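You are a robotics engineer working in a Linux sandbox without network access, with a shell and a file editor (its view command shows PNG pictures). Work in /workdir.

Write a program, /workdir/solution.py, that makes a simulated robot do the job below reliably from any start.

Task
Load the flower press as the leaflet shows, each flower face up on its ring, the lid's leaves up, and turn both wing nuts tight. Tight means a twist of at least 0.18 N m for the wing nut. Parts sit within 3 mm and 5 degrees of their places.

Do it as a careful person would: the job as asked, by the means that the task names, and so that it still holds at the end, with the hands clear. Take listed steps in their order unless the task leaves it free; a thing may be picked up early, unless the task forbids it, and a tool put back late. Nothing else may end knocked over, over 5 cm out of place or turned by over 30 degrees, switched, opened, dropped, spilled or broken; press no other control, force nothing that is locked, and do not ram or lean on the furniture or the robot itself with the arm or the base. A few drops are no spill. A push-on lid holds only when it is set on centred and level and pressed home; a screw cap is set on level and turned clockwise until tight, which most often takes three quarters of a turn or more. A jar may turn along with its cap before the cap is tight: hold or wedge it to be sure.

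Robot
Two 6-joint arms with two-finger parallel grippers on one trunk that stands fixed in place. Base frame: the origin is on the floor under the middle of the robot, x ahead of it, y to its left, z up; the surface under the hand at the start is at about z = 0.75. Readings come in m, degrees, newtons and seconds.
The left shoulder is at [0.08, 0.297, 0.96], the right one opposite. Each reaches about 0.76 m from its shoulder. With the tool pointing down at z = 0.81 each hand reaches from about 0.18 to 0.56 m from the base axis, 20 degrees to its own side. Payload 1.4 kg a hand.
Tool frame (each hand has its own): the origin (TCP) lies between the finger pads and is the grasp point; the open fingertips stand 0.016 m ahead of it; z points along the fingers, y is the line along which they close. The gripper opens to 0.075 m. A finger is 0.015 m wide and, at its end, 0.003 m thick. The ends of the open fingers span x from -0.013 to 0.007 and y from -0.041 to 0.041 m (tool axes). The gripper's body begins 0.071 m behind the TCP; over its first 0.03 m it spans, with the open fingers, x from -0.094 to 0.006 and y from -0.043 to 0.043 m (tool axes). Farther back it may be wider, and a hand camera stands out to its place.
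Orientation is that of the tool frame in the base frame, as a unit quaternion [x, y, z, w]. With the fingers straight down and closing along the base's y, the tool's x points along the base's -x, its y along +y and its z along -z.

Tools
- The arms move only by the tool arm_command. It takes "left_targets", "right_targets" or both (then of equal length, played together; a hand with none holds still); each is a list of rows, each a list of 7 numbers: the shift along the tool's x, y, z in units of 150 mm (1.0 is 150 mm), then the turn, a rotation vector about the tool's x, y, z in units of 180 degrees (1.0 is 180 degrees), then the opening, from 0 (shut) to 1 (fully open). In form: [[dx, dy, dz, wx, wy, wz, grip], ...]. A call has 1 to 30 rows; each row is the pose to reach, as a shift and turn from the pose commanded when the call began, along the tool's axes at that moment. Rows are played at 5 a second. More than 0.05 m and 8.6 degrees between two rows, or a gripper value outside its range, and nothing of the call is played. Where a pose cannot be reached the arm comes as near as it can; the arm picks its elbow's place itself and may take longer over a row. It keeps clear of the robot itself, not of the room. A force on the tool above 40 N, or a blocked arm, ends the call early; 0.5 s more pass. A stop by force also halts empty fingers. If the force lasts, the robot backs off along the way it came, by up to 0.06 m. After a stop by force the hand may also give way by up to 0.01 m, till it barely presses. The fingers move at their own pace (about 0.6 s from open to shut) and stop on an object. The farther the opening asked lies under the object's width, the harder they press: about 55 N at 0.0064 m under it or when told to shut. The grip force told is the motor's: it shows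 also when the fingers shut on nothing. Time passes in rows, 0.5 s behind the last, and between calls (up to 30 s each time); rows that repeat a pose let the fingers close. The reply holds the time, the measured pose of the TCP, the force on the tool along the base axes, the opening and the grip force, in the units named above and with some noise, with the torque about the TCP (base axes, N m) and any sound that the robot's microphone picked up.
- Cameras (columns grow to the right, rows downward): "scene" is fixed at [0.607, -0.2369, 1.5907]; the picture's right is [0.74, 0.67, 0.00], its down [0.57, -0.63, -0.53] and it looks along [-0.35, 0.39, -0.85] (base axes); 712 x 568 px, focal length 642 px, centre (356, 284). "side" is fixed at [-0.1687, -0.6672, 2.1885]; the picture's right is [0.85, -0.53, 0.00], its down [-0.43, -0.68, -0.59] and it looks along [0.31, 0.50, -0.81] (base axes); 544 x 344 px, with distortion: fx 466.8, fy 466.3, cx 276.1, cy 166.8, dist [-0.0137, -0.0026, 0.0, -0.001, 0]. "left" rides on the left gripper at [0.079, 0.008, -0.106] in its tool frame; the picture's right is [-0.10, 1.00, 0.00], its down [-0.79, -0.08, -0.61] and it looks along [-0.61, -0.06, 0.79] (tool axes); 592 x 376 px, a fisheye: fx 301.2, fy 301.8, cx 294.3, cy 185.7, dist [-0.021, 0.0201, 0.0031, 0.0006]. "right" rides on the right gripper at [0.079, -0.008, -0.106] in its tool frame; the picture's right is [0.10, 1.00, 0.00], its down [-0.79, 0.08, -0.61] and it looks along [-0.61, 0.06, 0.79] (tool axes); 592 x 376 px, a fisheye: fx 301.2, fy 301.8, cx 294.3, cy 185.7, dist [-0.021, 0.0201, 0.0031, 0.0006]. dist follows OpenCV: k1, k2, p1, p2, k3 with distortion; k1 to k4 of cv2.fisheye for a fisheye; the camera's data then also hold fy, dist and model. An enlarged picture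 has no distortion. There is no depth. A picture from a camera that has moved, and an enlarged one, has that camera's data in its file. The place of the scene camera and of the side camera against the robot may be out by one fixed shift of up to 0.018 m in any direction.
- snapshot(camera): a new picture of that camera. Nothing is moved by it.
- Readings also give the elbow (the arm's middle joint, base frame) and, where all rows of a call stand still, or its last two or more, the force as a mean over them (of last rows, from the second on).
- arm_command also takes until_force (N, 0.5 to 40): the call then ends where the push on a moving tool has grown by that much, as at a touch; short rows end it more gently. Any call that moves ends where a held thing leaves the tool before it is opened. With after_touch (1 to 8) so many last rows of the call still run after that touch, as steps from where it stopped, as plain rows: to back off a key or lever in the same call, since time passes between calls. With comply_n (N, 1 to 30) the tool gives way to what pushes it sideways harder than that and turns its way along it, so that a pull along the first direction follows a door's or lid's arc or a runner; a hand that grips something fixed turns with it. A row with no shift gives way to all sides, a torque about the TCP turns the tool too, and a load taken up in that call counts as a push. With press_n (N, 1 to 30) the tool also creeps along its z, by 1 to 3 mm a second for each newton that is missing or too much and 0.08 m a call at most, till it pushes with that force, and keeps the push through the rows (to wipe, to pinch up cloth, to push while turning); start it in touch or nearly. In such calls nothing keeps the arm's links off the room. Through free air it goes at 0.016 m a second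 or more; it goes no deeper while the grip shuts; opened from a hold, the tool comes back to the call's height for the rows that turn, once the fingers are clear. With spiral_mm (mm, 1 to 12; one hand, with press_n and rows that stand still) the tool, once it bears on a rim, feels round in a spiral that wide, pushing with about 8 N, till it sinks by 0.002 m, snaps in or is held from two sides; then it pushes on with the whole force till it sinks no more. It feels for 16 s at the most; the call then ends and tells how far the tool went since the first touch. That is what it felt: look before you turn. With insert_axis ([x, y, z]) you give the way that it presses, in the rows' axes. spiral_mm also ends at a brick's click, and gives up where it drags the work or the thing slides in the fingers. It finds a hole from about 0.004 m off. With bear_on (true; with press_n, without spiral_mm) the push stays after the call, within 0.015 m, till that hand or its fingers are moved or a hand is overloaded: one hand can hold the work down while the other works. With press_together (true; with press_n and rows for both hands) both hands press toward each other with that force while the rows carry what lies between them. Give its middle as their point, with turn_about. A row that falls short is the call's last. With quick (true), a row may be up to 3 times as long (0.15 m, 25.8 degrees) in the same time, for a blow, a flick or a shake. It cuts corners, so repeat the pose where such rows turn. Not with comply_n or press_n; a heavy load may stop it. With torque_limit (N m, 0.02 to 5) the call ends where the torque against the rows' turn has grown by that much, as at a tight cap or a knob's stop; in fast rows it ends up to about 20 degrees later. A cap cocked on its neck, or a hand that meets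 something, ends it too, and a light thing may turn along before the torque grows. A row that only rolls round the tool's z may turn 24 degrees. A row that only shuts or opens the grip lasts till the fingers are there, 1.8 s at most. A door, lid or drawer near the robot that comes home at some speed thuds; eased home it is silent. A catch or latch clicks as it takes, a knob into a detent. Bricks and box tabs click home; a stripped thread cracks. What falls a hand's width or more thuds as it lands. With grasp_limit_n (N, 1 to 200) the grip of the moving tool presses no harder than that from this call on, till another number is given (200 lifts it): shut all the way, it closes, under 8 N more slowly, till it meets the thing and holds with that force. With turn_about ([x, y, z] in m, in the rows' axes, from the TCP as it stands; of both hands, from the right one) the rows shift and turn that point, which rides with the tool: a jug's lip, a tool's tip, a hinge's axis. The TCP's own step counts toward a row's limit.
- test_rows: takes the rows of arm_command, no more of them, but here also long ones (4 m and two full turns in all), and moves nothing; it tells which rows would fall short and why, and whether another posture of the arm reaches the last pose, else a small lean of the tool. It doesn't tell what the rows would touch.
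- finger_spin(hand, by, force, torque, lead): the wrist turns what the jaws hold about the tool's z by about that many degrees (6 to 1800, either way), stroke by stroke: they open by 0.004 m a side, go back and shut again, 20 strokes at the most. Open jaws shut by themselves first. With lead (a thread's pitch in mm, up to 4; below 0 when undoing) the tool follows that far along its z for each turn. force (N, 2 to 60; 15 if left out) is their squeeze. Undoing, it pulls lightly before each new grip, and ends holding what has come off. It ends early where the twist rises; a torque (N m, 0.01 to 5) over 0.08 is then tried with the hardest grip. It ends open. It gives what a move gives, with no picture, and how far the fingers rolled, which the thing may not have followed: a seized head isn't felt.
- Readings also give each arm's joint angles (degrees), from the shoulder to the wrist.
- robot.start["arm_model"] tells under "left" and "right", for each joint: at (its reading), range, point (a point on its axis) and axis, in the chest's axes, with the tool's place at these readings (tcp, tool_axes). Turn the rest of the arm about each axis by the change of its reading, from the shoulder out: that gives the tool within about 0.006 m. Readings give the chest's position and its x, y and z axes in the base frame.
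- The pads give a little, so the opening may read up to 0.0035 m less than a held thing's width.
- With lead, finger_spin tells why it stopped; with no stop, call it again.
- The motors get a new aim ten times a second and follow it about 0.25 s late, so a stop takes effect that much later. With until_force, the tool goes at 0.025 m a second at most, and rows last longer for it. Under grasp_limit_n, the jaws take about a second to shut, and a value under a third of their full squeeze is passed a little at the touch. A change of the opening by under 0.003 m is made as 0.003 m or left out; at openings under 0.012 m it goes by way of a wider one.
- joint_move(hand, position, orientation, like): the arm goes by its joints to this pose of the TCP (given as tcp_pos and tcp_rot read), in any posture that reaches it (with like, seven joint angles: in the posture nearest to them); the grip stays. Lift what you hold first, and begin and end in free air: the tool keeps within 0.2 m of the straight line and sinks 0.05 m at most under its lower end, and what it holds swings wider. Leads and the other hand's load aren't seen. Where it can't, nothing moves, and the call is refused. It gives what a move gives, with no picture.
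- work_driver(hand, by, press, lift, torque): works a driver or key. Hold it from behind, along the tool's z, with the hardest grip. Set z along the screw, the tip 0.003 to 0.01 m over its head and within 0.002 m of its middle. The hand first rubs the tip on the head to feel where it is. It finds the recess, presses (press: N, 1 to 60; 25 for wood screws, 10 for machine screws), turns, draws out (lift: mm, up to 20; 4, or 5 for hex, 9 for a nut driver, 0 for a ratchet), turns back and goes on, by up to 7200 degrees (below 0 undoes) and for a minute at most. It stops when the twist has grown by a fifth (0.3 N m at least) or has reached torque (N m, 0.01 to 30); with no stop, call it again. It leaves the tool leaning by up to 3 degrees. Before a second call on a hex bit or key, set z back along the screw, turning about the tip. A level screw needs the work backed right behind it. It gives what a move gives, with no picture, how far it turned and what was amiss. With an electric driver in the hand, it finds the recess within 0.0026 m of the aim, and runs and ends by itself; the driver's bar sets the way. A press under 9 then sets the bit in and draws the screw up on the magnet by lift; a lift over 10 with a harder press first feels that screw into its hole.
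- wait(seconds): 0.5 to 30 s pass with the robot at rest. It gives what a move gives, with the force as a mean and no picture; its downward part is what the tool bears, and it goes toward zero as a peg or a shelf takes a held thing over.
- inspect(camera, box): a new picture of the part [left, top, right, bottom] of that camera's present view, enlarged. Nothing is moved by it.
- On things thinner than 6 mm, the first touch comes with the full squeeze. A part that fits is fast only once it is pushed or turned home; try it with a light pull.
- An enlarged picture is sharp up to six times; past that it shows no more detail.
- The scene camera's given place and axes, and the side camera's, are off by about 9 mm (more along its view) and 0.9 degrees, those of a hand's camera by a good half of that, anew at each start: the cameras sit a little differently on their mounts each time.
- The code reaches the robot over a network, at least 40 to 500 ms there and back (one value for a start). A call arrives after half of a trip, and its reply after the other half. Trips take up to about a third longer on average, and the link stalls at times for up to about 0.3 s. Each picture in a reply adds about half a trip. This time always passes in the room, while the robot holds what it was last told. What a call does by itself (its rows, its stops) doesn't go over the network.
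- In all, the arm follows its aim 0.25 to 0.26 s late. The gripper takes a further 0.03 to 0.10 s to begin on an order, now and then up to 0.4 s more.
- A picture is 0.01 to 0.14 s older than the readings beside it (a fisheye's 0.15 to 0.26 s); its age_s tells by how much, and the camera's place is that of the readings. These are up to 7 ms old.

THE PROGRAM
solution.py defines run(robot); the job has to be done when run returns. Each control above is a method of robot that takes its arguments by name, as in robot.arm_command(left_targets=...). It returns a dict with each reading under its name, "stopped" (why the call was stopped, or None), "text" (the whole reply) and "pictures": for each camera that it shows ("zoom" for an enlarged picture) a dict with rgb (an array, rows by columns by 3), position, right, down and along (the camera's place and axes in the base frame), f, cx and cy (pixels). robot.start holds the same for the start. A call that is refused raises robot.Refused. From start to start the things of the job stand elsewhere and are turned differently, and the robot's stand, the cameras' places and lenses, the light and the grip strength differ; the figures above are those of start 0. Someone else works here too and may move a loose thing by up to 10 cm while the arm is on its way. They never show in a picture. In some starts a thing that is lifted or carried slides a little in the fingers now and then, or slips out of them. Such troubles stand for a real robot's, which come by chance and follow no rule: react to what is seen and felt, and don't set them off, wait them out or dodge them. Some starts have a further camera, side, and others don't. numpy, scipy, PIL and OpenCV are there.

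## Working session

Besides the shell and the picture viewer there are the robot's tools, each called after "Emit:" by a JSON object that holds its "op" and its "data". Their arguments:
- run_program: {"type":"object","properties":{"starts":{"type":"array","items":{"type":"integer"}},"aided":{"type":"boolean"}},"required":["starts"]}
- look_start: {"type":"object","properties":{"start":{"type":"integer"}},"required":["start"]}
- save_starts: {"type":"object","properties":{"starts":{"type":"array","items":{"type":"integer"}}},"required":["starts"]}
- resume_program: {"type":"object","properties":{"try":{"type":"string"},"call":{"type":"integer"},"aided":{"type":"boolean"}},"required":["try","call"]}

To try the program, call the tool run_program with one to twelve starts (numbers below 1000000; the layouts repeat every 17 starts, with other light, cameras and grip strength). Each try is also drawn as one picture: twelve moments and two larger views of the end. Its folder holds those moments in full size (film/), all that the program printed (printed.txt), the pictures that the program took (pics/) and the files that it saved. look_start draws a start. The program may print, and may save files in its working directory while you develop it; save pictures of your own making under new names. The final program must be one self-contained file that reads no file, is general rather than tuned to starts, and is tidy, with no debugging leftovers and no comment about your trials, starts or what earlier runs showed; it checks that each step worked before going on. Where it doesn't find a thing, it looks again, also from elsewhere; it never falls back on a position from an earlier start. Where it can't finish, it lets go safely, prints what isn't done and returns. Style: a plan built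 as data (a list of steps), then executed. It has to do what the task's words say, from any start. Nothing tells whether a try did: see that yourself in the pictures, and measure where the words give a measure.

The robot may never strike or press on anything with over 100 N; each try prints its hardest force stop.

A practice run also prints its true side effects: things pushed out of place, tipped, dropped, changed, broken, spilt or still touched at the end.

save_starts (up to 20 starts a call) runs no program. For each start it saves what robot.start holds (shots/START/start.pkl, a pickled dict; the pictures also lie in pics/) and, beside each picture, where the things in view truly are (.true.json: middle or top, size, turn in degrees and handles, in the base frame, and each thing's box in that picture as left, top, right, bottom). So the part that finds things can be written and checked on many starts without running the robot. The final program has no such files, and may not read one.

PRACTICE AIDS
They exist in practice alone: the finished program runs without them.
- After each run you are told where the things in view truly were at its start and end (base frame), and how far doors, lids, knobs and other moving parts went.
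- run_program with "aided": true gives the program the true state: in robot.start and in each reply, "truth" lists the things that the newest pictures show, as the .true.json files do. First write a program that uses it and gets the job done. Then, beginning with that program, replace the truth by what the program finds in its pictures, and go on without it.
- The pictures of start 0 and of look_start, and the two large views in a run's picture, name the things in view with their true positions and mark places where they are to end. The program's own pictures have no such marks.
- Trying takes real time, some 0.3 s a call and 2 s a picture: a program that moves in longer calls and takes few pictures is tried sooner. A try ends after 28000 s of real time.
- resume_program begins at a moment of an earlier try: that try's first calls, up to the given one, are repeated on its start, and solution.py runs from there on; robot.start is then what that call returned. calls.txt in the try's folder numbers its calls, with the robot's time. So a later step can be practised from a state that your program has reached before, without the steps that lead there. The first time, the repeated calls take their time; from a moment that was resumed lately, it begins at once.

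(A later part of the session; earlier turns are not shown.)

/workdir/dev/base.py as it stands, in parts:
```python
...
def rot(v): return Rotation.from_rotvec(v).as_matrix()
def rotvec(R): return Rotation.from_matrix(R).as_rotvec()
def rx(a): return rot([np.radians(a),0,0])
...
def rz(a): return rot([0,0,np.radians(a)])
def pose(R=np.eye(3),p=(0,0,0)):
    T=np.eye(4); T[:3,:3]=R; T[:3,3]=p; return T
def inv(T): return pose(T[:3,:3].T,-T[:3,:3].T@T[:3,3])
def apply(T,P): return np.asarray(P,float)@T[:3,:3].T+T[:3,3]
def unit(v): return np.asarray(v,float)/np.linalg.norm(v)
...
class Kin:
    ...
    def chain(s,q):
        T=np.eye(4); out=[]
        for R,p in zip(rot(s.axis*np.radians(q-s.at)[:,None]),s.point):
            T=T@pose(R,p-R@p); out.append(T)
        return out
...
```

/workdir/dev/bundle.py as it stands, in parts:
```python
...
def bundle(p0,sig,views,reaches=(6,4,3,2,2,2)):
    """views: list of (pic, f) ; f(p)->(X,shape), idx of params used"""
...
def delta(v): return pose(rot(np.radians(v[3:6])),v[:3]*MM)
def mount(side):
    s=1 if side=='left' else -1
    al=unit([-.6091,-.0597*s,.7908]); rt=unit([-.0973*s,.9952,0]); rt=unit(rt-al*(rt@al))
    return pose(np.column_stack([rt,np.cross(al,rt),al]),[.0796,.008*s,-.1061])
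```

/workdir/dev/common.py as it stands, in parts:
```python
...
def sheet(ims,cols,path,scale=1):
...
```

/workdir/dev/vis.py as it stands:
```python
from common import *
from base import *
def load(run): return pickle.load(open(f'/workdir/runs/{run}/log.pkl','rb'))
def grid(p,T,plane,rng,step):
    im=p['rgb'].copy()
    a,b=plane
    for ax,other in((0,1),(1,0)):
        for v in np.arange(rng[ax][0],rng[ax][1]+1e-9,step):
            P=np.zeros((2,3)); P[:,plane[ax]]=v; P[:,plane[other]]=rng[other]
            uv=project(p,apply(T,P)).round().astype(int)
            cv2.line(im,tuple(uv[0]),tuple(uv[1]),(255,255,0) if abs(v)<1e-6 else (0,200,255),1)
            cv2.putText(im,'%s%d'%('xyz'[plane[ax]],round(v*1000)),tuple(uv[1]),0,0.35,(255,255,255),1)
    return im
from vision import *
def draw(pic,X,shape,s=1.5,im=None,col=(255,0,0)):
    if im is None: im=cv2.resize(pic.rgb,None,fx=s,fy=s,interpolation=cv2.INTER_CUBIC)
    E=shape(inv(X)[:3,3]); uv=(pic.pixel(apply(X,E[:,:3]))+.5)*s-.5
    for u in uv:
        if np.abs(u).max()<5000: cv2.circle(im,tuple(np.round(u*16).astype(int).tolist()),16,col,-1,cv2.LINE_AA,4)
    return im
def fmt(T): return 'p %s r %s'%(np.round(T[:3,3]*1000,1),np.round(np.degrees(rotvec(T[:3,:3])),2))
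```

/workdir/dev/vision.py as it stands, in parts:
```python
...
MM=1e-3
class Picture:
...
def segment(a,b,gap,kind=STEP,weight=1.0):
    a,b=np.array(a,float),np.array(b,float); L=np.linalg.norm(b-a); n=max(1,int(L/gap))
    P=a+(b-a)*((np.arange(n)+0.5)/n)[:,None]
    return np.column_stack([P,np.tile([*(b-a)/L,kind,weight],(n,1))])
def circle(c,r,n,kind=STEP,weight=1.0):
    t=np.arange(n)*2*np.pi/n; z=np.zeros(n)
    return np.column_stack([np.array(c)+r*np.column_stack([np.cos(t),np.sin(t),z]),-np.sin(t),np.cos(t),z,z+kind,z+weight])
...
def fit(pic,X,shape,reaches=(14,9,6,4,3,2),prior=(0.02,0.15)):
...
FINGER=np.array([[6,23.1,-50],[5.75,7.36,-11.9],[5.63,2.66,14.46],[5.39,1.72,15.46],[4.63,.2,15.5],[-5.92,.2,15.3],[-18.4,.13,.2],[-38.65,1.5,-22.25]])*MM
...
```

View /workdir/v/a.png

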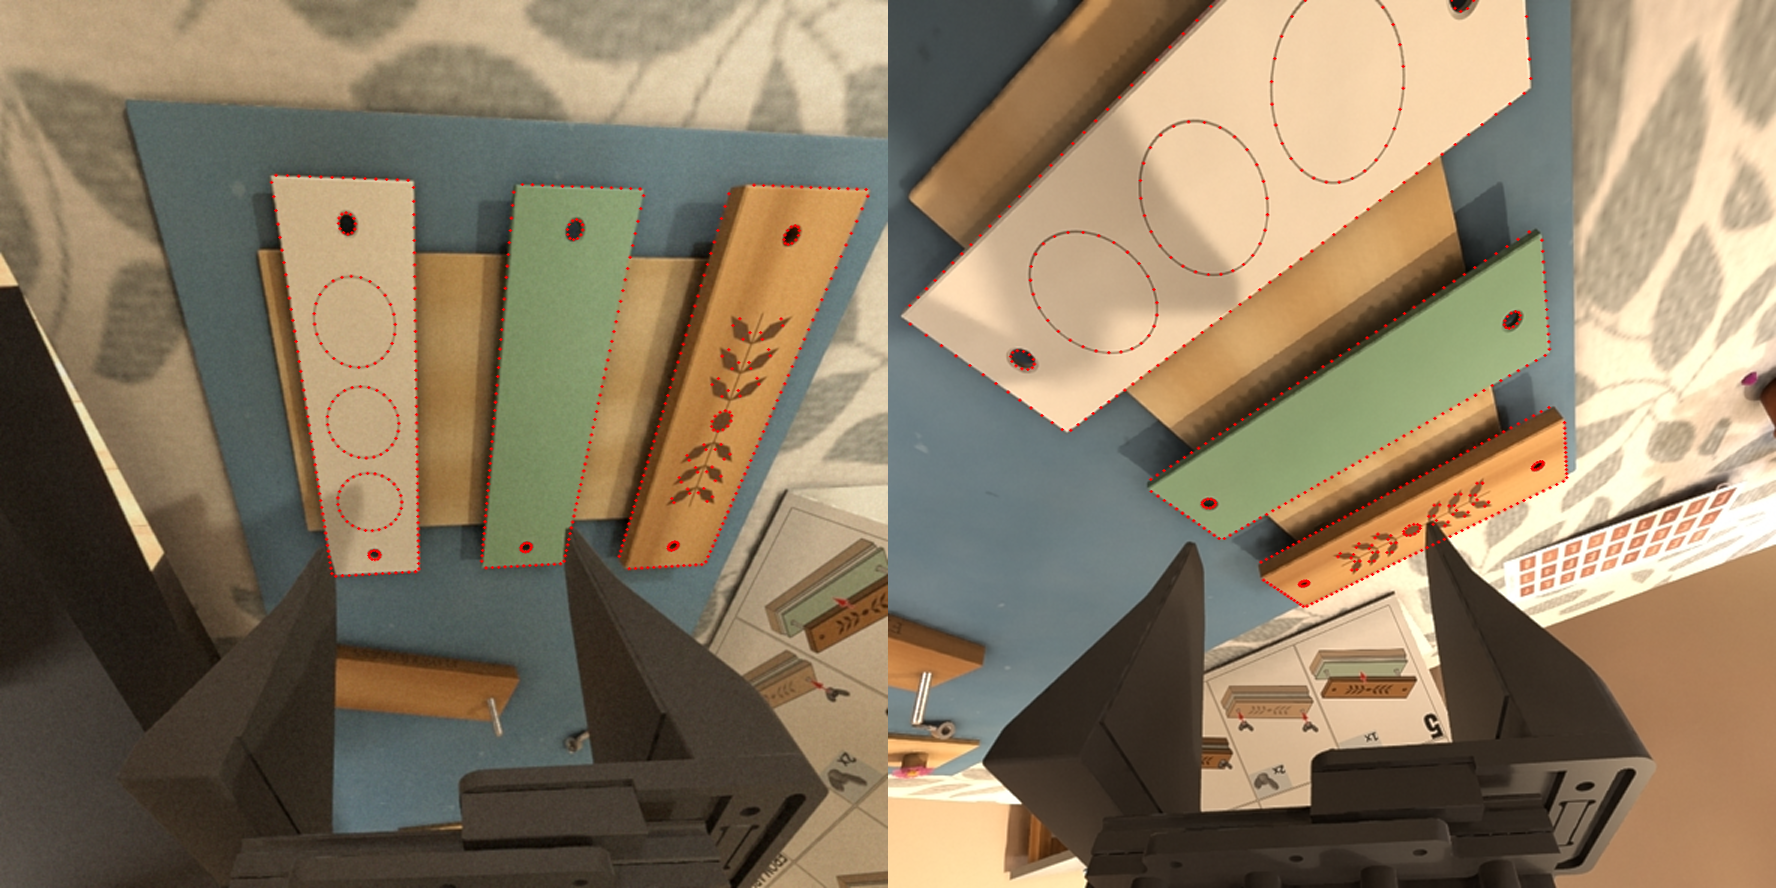

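```bash
cd /workdir/dev; cat > m6.py <<'E'
from bundle import *
from scipy.optimize import least_squares
meta=pickle.load(open('armdata.pkl','rb'))
for n in (0,3,9,16):
    ms=[m for m in meta if m['n']==n]
    kin=Kin({'arm_model':ms[0]['start'],'chest position':ms[0]['chest']},'left')
    for m in ms:
        m['Tt']=m['G']@inv(m['X'])@inv(m['M']); m['q']=kin.ik(m['Tr'],m['arm']['q'])
    def err(A,B): return np.r_[(A-B)[:3,3]*1000,np.degrees(rotvec(A[:3,:3]@B[:3,:3].T))]
    E=np.array([err(m['Tt'],m['Tr']) for m in ms])
    print('start',n,'raw mean',E.mean(0),'sd',E.std(0),'q-qread sd',np.std([m['q']-m['arm']['q'] for m in ms],0))
    def res(p,model):
        W=pose(rz(p[2]),[p[0]*MM,p[1]*MM,0])
        return np.array([err(W@m['Tt'],model(p[3:],m)) for m in ms])
    def grav(q):
        ch=kin.chain(q); F=ch[-1]@kin.T0; P=[apply(C,kin.point[i]) for i,C in enumerate(ch)]; A=[C[:3,:3]@kin.axis[i] for i,C in enumerate(ch)]
        mass=[(P[2],1.2,1),(P[3],.8,2),(P[4],.5,3),(apply(F,[-.04,0,-.09]),.8,5)]
        return np.array([sum(np.cross(c-P[i],[0,0,-9.8*w])@A[i] for c,w,j in mass if j>=i) for i in range(6)])
    for m in ms: m['g']=grav(m['q'])
    models={'offs':(6,lambda p,m:kin.fk(m['q']+p)),
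      'offs+tool':(12,lambda p,m:kin.fk(m['q']+p[:6])@delta(p[6:12])),
      'offs+base':(12,lambda p,m:delta(p[6:12])@kin.fk(m['q']+p[:6])),
      'offs+grav':(12,lambda p,m:kin.fk(m['q']+p[:6]+p[6:12]*m['g'])),
      'offs+grav+tool':(18,lambda p,m:kin.fk(m['q']+p[:6]+p[6:12]*m['g'])@delta(p[12:18])),
      'offs+grav+tool+base':(24,lambda p,m:delta(p[18:24])@kin.fk(m['q']+p[:6]+p[6:12]*m['g'])@delta(p[12:18])),
      }
    for k,(np_,f) in models.items():
        r=least_squares(lambda p:np.r_[(res(p,f)*[1,1,1,3,3,3]).ravel(),p[:3]/[.5,.5,.3],p[3:]/5],np.zeros(3+np_),loss='soft_l1')
        R=res(r.x,f); print('  ',k,'rms',np.sqrt((R**2).mean(0)),'\n        p',r.x[3:])
        if k=='offs+grav+tool': keep=R
    if n in(0,3): print(np.c_[keep,[m['q'] for m in ms]][-8:])
E
time python3 m6.py
```

```text
start 0 raw mean [ 2.74 -3.22 -0.42  0.74  3.93 -3.53] sd [2.65 4.24 4.05 1.27 0.56 0.33] q-qread sd [0.09 0.08 0.14 0.12 0.06 0.07]
   offs rms [0.73 0.73 0.42 0.28 0.17 0.1 ] 
        p [-3.75 -0.44  1.28  3.11  1.55 -3.43]
   offs+tool rms [0.67 0.67 0.41 0.23 0.17 0.1 ] 
        p [-3.6  -0.41  1.32  2.96  1.47 -2.16  0.65  1.12 -0.41  0.07  0.13  1.17]
   offs+base rms [0.66 0.65 0.31 0.09 0.15 0.11] 
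        p [-6.23  0.39  0.94  3.5   1.79 -3.26  2.08  1.08 -2.4  -0.15 -0.95 -6.51]
   offs+grav rms [0.37 0.79 0.41 0.15 0.13 0.12] 
        p [-3.22  0.07 -1.05  3.22  1.48 -3.28  0.   -0.02  0.38  0.05 -1.25  0.57]
   offs+grav+tool rms [0.37 0.66 0.45 0.09 0.13 0.12] 
        p [-3.03  0.25 -0.94  3.2   1.41 -2.02  0.   -0.03  0.32  0.13 -1.24  0.21  0.64  0.93  0.13  0.06  0.14  1.2 ]
   offs+grav+tool+base rms [0.32 0.62 0.28 0.07 0.09 0.1 ] 
        p [-5.32  0.21 -0.07  3.74  1.64 -2.    0.    0.01  0.13  0.43 -0.07  0.36  0.36  0.98  0.36  0.04  0.05  1.15  2.23  1.92 -3.3  -0.07 -0.77 -5.72]
[[ -0.07   1.17   0.18  -0.04   0.05   0.17   0.21  11.15 121.17  48.18  90.07 -87.8 ]
 [  0.13  -0.17   0.22  -0.01   0.05  -0.06   0.64  11.16 121.15  48.19  90.06 -87.31]
 [  0.03   0.12   0.18   0.02   0.08  -0.03   0.46  11.42 120.97  48.26  90.05 -87.5 ]
 [  0.31  -0.28   0.32  -0.05  -0.03  -0.06   0.36  10.65 121.32  47.92  90.07 -87.51]
 [  0.2    0.02   0.11  -0.01  -0.02  -0.02   0.42  11.33 121.31  47.99  90.07 -87.52]
 [  0.08   0.01   0.49  -0.03   0.01   0.     0.42  10.74 120.88  48.24  90.06 -87.54]
 [  0.29   0.08   0.42  -0.01   0.01  -0.07   0.35  10.89 121.15  48.04  90.11 -87.81]
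 [  0.15  -0.15   0.25   0.02   0.05  -0.03   0.29  11.19 121.28  47.72  90.09 -87.69]]
start 3 raw mean [-2.89 -1.59  0.6  -1.74 -3.3   3.99] sd [2.92 2.65 3.47 1.29 0.52 0.24] q-qread sd [0.08 0.1  0.11 0.08 0.05 0.09]
   offs rms [0.73 0.73 0.75 0.24 0.19 0.13] 
        p [ 2.11 -1.01  0.7  -3.77 -0.27  3.68]
   offs+tool rms [0.5  0.67 0.65 0.2  0.19 0.12] 
        p [ 2.02 -0.9   0.94 -4.2  -0.36  2.35  0.55 -1.18 -1.66 -0.11  0.2  -1.28]
   offs+base rms [0.71 0.61 0.31 0.08 0.17 0.13] 
        p [-0.61  0.2   0.98 -4.43 -0.52  3.7   0.57  2.5   1.84 -0.03 -0.93 -0.13]
   offs+grav rms [0.65 0.65 0.51 0.19 0.17 0.14] 
        p [ 2.02 -1.47  1.38 -3.83 -0.25  3.66  0.    0.05 -0.12  0.65 -0.59  1.15]
   offs+grav+tool rms [0.52 0.48 0.44 0.1  0.13 0.12] 
        p [ 2.14 -1.01  1.38 -4.02 -0.35  2.27 -0.    0.02 -0.15  0.65 -0.98  0.56  0.76 -1.02 -0.66 -0.15  0.21 -1.35]
   offs+grav+tool+base rms [0.43 0.46 0.19 0.05 0.1  0.12] 
        p [-1.13 -0.09  0.79 -3.97 -0.63  2.28  0.    0.04 -0.03  0.63  0.72  1.01  0.49 -0.92  0.14 -0.13  0.05 -1.44  0.75  2.05 -0.06 -0.09 -1.09 -0.65]
[[  0.46   0.54  -0.29   0.08  -0.     0.15  36.06  14.12 116.8   48.94  90.33 -52.25]
 [ -0.38  -0.19  -0.05   0.13   0.02  -0.08  36.33  14.8  116.24  49.08  90.32 -51.8 ]
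 [  0.13   0.77  -0.11   0.13   0.02   0.14  36.23  14.5  116.69  49.01  90.31 -52.06]
 [ -0.52  -0.22  -0.15   0.09  -0.01  -0.09  36.58  14.26 117.1   48.64  90.33 -51.56]
 [ -0.59  -0.2   -0.01   0.13   0.02  -0.09  36.47  15.23 116.72  48.58  90.31 -51.65]
 [ -0.42  -0.15  -0.04   0.12  -0.01  -0.01  36.51  14.01 116.4   49.24  90.3  -51.68]
 [ -0.6   -0.4   -0.29   0.11   0.04  -0.12  36.46  14.05 116.96  48.82  90.13 -51.96]
 [  0.4    0.71  -0.19   0.1    0.01   0.2   36.3   14.59 116.69  48.89  89.86 -51.38]]
start 9 raw mean [-1.73  2.34  1.49  0.45 -4.45  2.27] sd [1.32 3.92 3.79 1.21 0.63 0.13] q-qread sd [0.1  0.06 0.09 0.09 0.06 0.09]
   offs rms [0.54 0.82 0.65 0.14 0.17 0.12] 
        p [ 3.38 -0.6   0.09 -4.18  0.3   2.42]
   offs+tool rms [0.51 0.7  0.56 0.1  0.17 0.11] 
        p [ 3.42 -0.59  0.4  -4.59  0.27  1.47  0.46 -0.51 -1.39  0.08  0.12 -1.05]
   offs+base rms [0.46 0.69 0.31 0.12 0.16 0.11] 
        p [ 1.72 -0.01  0.8  -5.15  0.35  2.12 -1.13 -3.09  4.11 -0.06 -0.33  1.95]
   offs+grav rms [0.55 0.67 0.35 0.13 0.15 0.11] 
        p [ 3.01 -1.41  0.84 -4.27  0.29  2.32  0.    0.07 -0.09  0.62  0.14  0.77]
   offs+grav+tool rms [0.53 0.62 0.36 0.1  0.13 0.11] 
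        p [ 3.29 -1.43  1.   -4.28  0.28  1.43  0.    0.07 -0.14  0.72  0.33  0.34  0.4  -0.42  0.45  0.1   0.12 -1.08]
   offs+grav+tool+base rms [0.42 0.61 0.27 0.09 0.09 0.1 ] 
        p [ 0.75 -0.14  0.74 -4.7   0.34  1.34  0.    0.04 -0.06  0.64  1.29  1.1   0.36 -0.65  1.49  0.07  0.04 -0.82 -0.62 -1.56  2.53 -0.03 -0.69  0.95]
start 16 raw mean [ 0.6   0.67  0.15 -0.3   2.79 -0.2 ] sd [2.11 3.97 3.32 1.13 0.38 0.14] q-qread sd [0.09 0.13 0.14 0.12 0.08 0.07]
   offs rms [1.11 0.74 0.38 0.32 0.23 0.12] 
        p [-3.27 -0.19  0.61  2.64 -0.32 -1.  ]
   offs+tool rms [0.72 0.73 0.38 0.26 0.18 0.1 ] 
        p [-3.4  -0.31  1.27  1.91 -0.42 -0.59  0.44  0.35 -2.44 -0.13  0.28  0.32]
   offs+base rms [1.05 0.58 0.33 0.14 0.21 0.12] 
        p [-5.82  0.86  0.51  2.69 -0.36 -0.75  3.24  7.24 -2.52  0.1  -1.05 -5.33]
   offs+grav rms [0.57 0.71 0.41 0.27 0.15 0.12] 
        p [-3.18 -0.28  0.59  2.56 -0.3  -0.88  0.    0.01  0.01  0.52 -1.08  1.65]
   offs+grav+tool rms [0.55 0.54 0.37 0.12 0.12 0.12] 
        p [-3.2  -0.08  1.24  1.94 -0.37 -0.54 -0.   -0.02 -0.04  0.3  -1.77  0.45  0.56  0.25 -1.94 -0.12  0.31  0.35]
   offs+grav+tool+base rms [0.42 0.39 0.28 0.08 0.1  0.1 ] 
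        p [-5.85  0.46  0.89  2.4  -0.53 -0.48  0.    0.02 -0.01  0.49  0.05  1.12  0.45  0.37 -1.14 -0.17  0.18  0.2   3.38  8.55 -3.17  0.15 -1.01 -5.41]
real	0m38.771s
user	0m38.847s
sys	0m0.096s
```

```bash
cd /workdir/dev; cat > m7.py <<'E'
from bundle import *
from scipy.optimize import least_squares
meta=pickle.load(open('armdata.pkl','rb'))
for n in (0,3,9,16):
    ms=[m for m in meta if m['n']==n]
    kin=Kin({'arm_model':ms[0]['start'],'chest position':ms[0]['chest']},'left')
    for m in ms:
        m['Tt']=m['G']@inv(m['X'])@inv(m['M']); m['q']=kin.ik(m['Tr'],m['arm']['q'])
    def err(A,B): return np.r_[(A-B)[:3,3]*1000,np.degrees(rotvec(A[:3,:3]@B[:3,:3].T))]
    def grav(q):
        ch=kin.chain(q); F=ch[-1]@kin.T0; P=[apply(C,kin.point[i]) for i,C in enumerate(ch)]; A=[C[:3,:3]@kin.axis[i] for i,C in enumerate(ch)]
        mass=[(P[2],1.2,1),(P[3],.8,2),(P[4],.5,3),(apply(F,[-.04,0,-.09]),.8,5)]
        return np.array([sum(np.cross(c-P[i],[0,0,-9.8*w])@A[i] for c,w,j in mass if j>=i) for i in range(6)])
    prev=None
    for m in ms:
        m['g']=grav(m['q']); m['dir']=np.zeros(6) if prev is None else np.sign(m['q']-prev); prev=m['q']
    ms=[m for m in ms if m['tag']=='L'][1:]
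    S=pose(p=kin.point[0])
    B=lambda p:S@delta(np.r_[p[:5],0])@inv(S)
    models={'offs':([5]*6,lambda p,m:kin.fk(m['q']+p)),
      'offs+base':([5]*6+[20,20,20,2,2],lambda p,m:B(p[6:11])@kin.fk(m['q']+p[:6])),
      'offs+shift+grav':([5]*6+[20,20,20]+[.5]*6,lambda p,m:B([*p[6:9],0,0])@kin.fk(m['q']+p[:6]+p[9:15]*m['g'])),
      'offs+base+grav':([5]*6+[20,20,20,2,2]+[.5]*6,lambda p,m:B(p[6:11])@kin.fk(m['q']+p[:6]+p[11:17]*m['g'])),
      'offs+base+grav+dir':([5]*6+[20,20,20,2,2]+[.5]*12,lambda p,m:B(p[6:11])@kin.fk(m['q']+p[:6]+p[11:17]*m['g']+p[17:23]*m['dir'])),
      }
    print('start',n, 'g range',np.min([m['g'] for m in ms],0),np.max([m['g'] for m in ms],0))
    for k,(sg,f) in models.items():
        res=lambda p:np.array([err(m['Tt'],f(p,m)) for m in ms])
        r=least_squares(lambda p:np.r_[(res(p)*[2,2,2,7,7,7]).ravel(),p/sg],np.zeros(len(sg)))
        R=res(r.x); print('  ',k,'rms',np.sqrt((R**2).mean(0)),'\n        p',r.x)
E
time python3 m7.py
```

```text
start 0 g range [ 0.    3.85  4.12 -0.34 -0.25 -0.01] [ 0.   10.73  5.5   0.73  0.23  0.01]
   offs rms [3.63 4.74 4.76 0.35 0.29 0.18] 
        p [ 1.53  2.96 -3.47  4.31  1.26 -2.13]
   offs+base rms [0.72 0.69 0.28 0.09 0.17 0.12] 
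        p [ 0.39  0.45  1.01  3.47  1.73 -3.17 20.56 -3.77 -2.24 -0.13 -1.05]
   offs+shift+grav rms [0.45 0.8  0.44 0.16 0.12 0.13] 
        p [ 0.45 -0.64 -0.26  3.78  1.43 -3.12 19.07 -2.96 -3.05  0.    0.02  0.18  0.35 -1.11  0.05]
   offs+base+grav rms [0.39 0.64 0.25 0.07 0.1  0.11] 
        p [ 0.43  0.47  0.16  3.92  1.65 -3.12 20.71 -3.28 -4.46  0.03 -1.45  0.    0.03  0.1   0.47  0.67  0.04]
   offs+base+grav+dir rms [0.4  0.53 0.2  0.07 0.09 0.09] 
        p [ 0.43  0.5   0.1   3.94  1.64 -3.13 20.45 -3.29 -4.49  0.04 -1.45 -0.    0.04  0.1   0.51  0.76  0.04 -0.07 -0.04 -0.01  0.02  0.01  0.01]
start 3 g range [ 0.    1.75  4.11 -0.55 -0.23 -0.01] [ 0.   11.24  5.74  0.77  0.25  0.01]
   offs rms [2.89 3.04 4.39 0.26 0.28 0.16] 
        p [-0.16 -3.46  3.83 -4.39 -0.31  3.95]
   offs+base rms [0.76 0.67 0.3  0.09 0.19 0.14] 
        p [ -0.48   0.16   0.85  -4.31  -0.58   3.69 -13.84   3.05   1.97   0.04  -0.9 ]
   offs+shift+grav rms [0.6  0.7  0.52 0.18 0.18 0.14] 
        p [ -0.58  -1.22   0.85  -3.93  -0.31   3.58 -14.08   2.07   0.66  -0.     0.04  -0.03   0.55  -0.52   0.08]
   offs+base+grav rms [0.5  0.48 0.2  0.07 0.14 0.13] 
        p [ -0.52   0.17   0.71  -4.14  -0.55   3.67 -12.82   2.33   0.95  -0.22  -1.42   0.     0.04   0.03   0.49   1.21   0.1 ]
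   offs+base+grav+dir rms [0.4  0.38 0.17 0.08 0.14 0.07] 
        p [ -0.54   0.41   0.41  -3.98  -0.6    3.66 -13.37   2.42   0.51  -0.2   -1.48  -0.     0.03   0.05   0.31   1.31   0.09  -0.11   0.    -0.02  -0.09  -0.03  -0.04]
start 9 g range [ 0.    3.52  4.13 -0.35 -0.25 -0.01] [ 0.   10.18  5.51  0.74  0.24  0.01]
   offs rms [2.84 4.21 4.64 0.17 0.26 0.13] 
        p [-0.62 -3.69  4.19 -5.08  0.27  1.78]
   offs+base rms [0.53 0.78 0.34 0.12 0.19 0.12] 
        p [ -0.24  -0.16   0.84  -5.18   0.37   2.13 -16.69  -0.51   3.96  -0.1   -0.25]
   offs+shift+grav rms [0.56 0.78 0.32 0.13 0.15 0.12] 
        p [ -0.23  -0.77   0.76  -4.8    0.26   2.15 -16.74  -0.19   2.35  -0.     0.03  -0.03   0.4   -0.04   0.06]
   offs+base+grav rms [0.55 0.7  0.29 0.1  0.14 0.12] 
        p [ -0.23  -0.19   0.8   -4.83   0.36   2.14 -15.93  -0.35   2.11  -0.04  -0.73  -0.     0.04  -0.02   0.41   0.97   0.09]
   offs+base+grav+dir rms [0.51 0.64 0.3  0.09 0.12 0.08] 
        p [ -0.22  -0.14   0.72  -4.76   0.35   2.14 -16.01  -0.32   1.75  -0.02  -0.8    0.     0.04  -0.02   0.41   1.06   0.07  -0.08  -0.05  -0.08  -0.07  -0.05  -0.01]
start 16 g range [ 0.    1.17  4.05 -0.48 -0.25 -0.01] [0.   9.65 5.8  0.77 0.25 0.01]
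   offs rms [3.3  4.32 3.83 0.43 0.19 0.13] 
        p [-0.39  2.15 -2.34  3.02 -0.36 -0.65]
   offs+base rms [0.93 0.64 0.34 0.15 0.18 0.13] 
        p [-0.42  0.86  0.43  2.83 -0.42 -0.71 14.47 -0.17 -1.87  0.11 -1.2 ]
   offs+shift+grav rms [0.56 0.76 0.43 0.3  0.17 0.14] 
        p [-0.45 -0.68  1.05  3.04 -0.32 -0.73 14.3  -0.47 -2.25  0.    0.02 -0.13  0.65 -1.17  0.12]
   offs+base+grav rms [0.48 0.44 0.33 0.11 0.17 0.12] 
        p [-0.44  0.86  0.37  2.74 -0.42 -0.72 15.92 -0.34 -1.67  0.09 -1.74  0.    0.05  0.07  0.54  1.36  0.14]
   offs+base+grav+dir rms [0.39 0.43 0.29 0.12 0.17 0.09] 
        p [-0.45  1.11  0.05  2.55 -0.45 -0.72 15.36 -0.31 -0.74  0.11 -1.78 -0.    0.05  0.13  0.34  1.24  0.12 -0.07  0.02  0.09  0.04 -0.05 -0.04]
real	0m12.669s
user	0m12.789s
sys	0m0.068s
```

```bash
cd /workdir
cd dev; cat > m8.py <<'E'
from bundle import *
for n in (0,9):
    I=load('007_start%d'%n)['items'][6:]
    A=[];B=[]
    for it in I:
        a=it['arms']['left']; Tp=Picture(it['pic']).told@inv(mount('left'))
        A.append(np.r_[(a['T']-a['cmd'])[:3,3]*1000,np.degrees(rotvec(a['T'][:3,:3]@a['cmd'][:3,:3].T))]); B.append(np.r_[(Tp-a['T'])[:3,3]*1000,np.degrees(rotvec(Tp[:3,:3]@a['T'][:3,:3].T))])
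    print('read-cmd',np.mean(A,0),np.std(A,0),np.abs(A).max(0)); print('pic-read',np.mean(B,0),np.std(B,0),np.abs(B).max(0))
    print(np.array(A)[-8:])
E
python3 m8.py
cat > m9.py <<'E'
from bundle import *
J=load('006_start0')['items']+load('005_start0')['items']
def convex_hidden(eye,P,planes):
    a=planes[:,:3]@eye-planes[:,3]; b=P@planes[:,:3].T-planes[:,3]+0.15*MM; a=a+0.15*MM
    with np.errstate(divide='ignore',invalid='ignore'): t=a/(a-b)
    enter=np.where((a>0)&(b<=0),t,0).max(1); leave=np.where((a<=0)&(b>0),t,1).min(1)
    return (enter<leave)&~((a>0)&(b>0)).any(1)
d0=np.array([7,5.5,9.5,1.4,3.5, 6,2,11,3.5,17,12,16.3,16.5,13,19.5,8.5,17,5,9.5]); sd=np.array([.02,.5,.7,.3,.4]+[.1,1]+[1.5]*10+[.1,1])
def nut(d):
    r0,r1,h,t,rb=d[:5]*MM; V=d[5:].reshape(-1,2)*MM
    def f(eye):
        out=[circle([0,0,0],r0,40),circle([0,0,h],r1,36),circle([0,0,0],rb,16,weight=.5),circle([0,0,h],rb,16,weight=.5)]
        k=(r0-r1)/h; az=np.arctan2(eye[1],eye[0]); c=(r0-k*eye[2])/np.hypot(*eye[:2])
        if abs(c)<1:
            for s in (-1,1):
                a=az+s*np.arccos(c); u=np.array([np.cos(a),np.sin(a),0]); out.append(segment(u*r0,u*r1+[0,0,h],h/7.5))
        a=np.arange(32)*np.pi/16; solids=[np.vstack([np.column_stack([np.cos(a),np.sin(a),a*0+k,a*0+r0]),[[0,0,-1,0],[0,0,1,h]]])]
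        for s in (-1,1):
            for y in (-t,t):
                P=np.column_stack([s*V[:,0],V[:,0]*0+y,V[:,1]])
                out+=[segment(p,q,np.linalg.norm(p-q)/(n+.5)) for p,q,n in zip(P,P[1:],[4,8,4,4,4,6])]
            e=np.roll(V,-1,0)-V; nn=np.column_stack([e[:,1],-e[:,0]]); nn/=np.linalg.norm(nn,axis=1)[:,None]
            solids.append(np.vstack([np.column_stack([s*nn[:,0],nn[:,0]*0,nn[:,1],(nn*V).sum(1)]),[[0,1,0,t],[0,-1,0,t]]]))
        E=np.vstack(out); hid=np.any([convex_hidden(eye,E[:,:3],S) for S in solids],0)
        E[hid,7]=0
        return E
    return f
def vis_only(f): 
    def g(eye): E=f(eye); return E[E[:,7]>0]
    return g
cent={0:(215,400),1:(290,440),2:(310,400),3:(245,330),4:(250,310),5:(235,275),12:(175,400),13:(285,495)}
views=[];p0=list(d0);sig=list(sd);K=len(d0)
for i,c in cent.items():
    pic=Picture(J[i]['pic']); best=None
    Rw=rz(68)@rx(112); Rc=rx(-0)@(rot(np.radians([1,3.9,-3.5]))@pic.told[:3,:3]).T@Rw
    for dist in (.15,.16,.17,.18):
      for du in (-15,0,15):
        for dv in (-15,0,15):
            ray=unit([c[0]+du-pic.c[0],c[1]+dv-pic.c[1],pic.f]); X0=pose(Rc,ray*dist-Rc@[0,0,.008])
            X,q,v,_=fit(pic,X0,vis_only(nut(d0)),reaches=(16,10,6,4,3),prior=(.01,.03))
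            if best is None or q>best[1]: best=X,q
    X,q=best; print(i,q,np.linalg.norm(X[:3,3]))
    k=len(p0); p0+=[0]*6; sig+=[5,5,5,3,3,3]
    views.append((pic,lambda p,X=X,k=k:(X@delta(p[k:k+6]),nut(p[:K])),list(range(K))+list(range(k,k+6))))
p,s=bundle(np.array(p0,float),np.array(sig,float),views,(10,8,6,5,4,3,3,2,2,2))
print(p[:5],p[5:K].reshape(-1,2).tolist(),s[:K])
ims=[]
for (pic,f,_),c in zip(views,cent.values()):
    X,sh=f(p); im=draw(pic,X,vis_only(sh),s=2); im=np.pad(im,((260,260),(260,260),(0,0))); ims.append(im[c[1]*2:c[1]*2+520,c[0]*2:c[0]*2+520])
sheet(ims,4,'../v/a.png',.9)
E
time python3 m9.py
```

```text
read-cmd [-0.42  0.48 -0.21  0.05  0.03 -0.05] [1.7  0.94 1.35 0.23 0.58 0.2 ] [8.15 4.53 3.74 0.79 2.56 0.5 ]
pic-read [-0.69  0.15 -0.43  0.11  0.07 -0.01] [0.39 0.38 0.33 0.07 0.08 0.09] [1.49 1.34 1.06 0.3  0.21 0.24]
[[-1.3   1.6  -1.4  -0.01  0.49 -0.06]
 [-1.2  -1.1  -0.9  -0.01  0.49  0.11]
 [-0.3  -0.3  -1.5  -0.01  0.49 -0.06]
 [-0.7   0.1   0.3   0.   -0.16  0.11]
 [-2.5   0.1  -2.9  -0.09  0.73  0.11]
 [ 1.2   0.2   1.5   0.   -0.16  0.11]
 [-0.1   0.7   0.1   0.    0.   -0.06]
 [-0.4   1.   -1.4  -0.    0.16  0.27]]
read-cmd [-0.56 -0.16 -0.06 -0.13 -0.03  0.05] [1.25 0.86 1.3  0.25 0.23 0.16] [3.66 2.34 3.7  0.69 0.64 0.5 ]
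pic-read [-0.51 -0.51 -0.43  0.01 -0.05  0.04] [0.47 0.41 0.25 0.07 0.09 0.06] [1.91 1.43 1.07 0.15 0.25 0.16]
[[-2.1  -0.3  -1.2  -0.24  0.08  0.11]
 [-0.1  -2.   -1.3  -0.24  0.08  0.11]
 [ 0.8  -1.2  -0.6  -0.16 -0.   -0.06]
 [-2.1  -1.3  -0.8  -0.16 -0.    0.11]
 [-1.8  -0.1  -2.7  -0.17  0.32  0.11]
 [ 0.2   0.1   1.6  -0.32 -0.33  0.11]
 [-0.6   0.4  -0.2  -0.16 -0.   -0.06]
 [-0.1  -0.6  -1.1  -0.24  0.08  0.27]]
0 0.5625 0.14591294504081428
1 0.45348837209302323 0.16569455605998212
2 0.4817073170731707 0.15897052953091453
3 0.21818181818181817 0.16559061360042826
4 0.5126582278481012 0.16013387339501553
5 0.5337423312883436 0.15627619092695336
12 0.4782608695652174 0.15205243360499227
13 0.44776119402985076 0.15737236071003924
10 inl 0.34 med 2.65
8 inl 0.37 med 1.94
6 inl 0.41 med 1.62
5 inl 0.43 med 1.46
4 inl 0.44 med 1.51
3 inl 0.44 med 1.42
3 inl 0.44 med 1.36
2 inl 0.44 med 1.35
2 inl 0.44 med 1.35
2 inl 0.45 med 1.38
[7.01 5.55 9.03 1.19 3.41] [[5.999494518869354, 2.132972062579256], [10.825943112745096, 3.981897993461943], [16.673276240995275, 11.807150778154057], [16.487046579184565, 16.64227142708084], [13.1789465940005, 18.971419210021235], [8.84071721868457, 16.717892376422668], [5.007410474681776, 9.125950830075903]] [0.02 0.03 0.04 0.01 0.04 0.1  0.08 0.08 0.09 0.07 0.09 0.07 0.1  0.08 0.09 0.07 0.1  0.1  0.21]
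real	0m12.063s
user	0m11.686s
sys	0m0.615s
```

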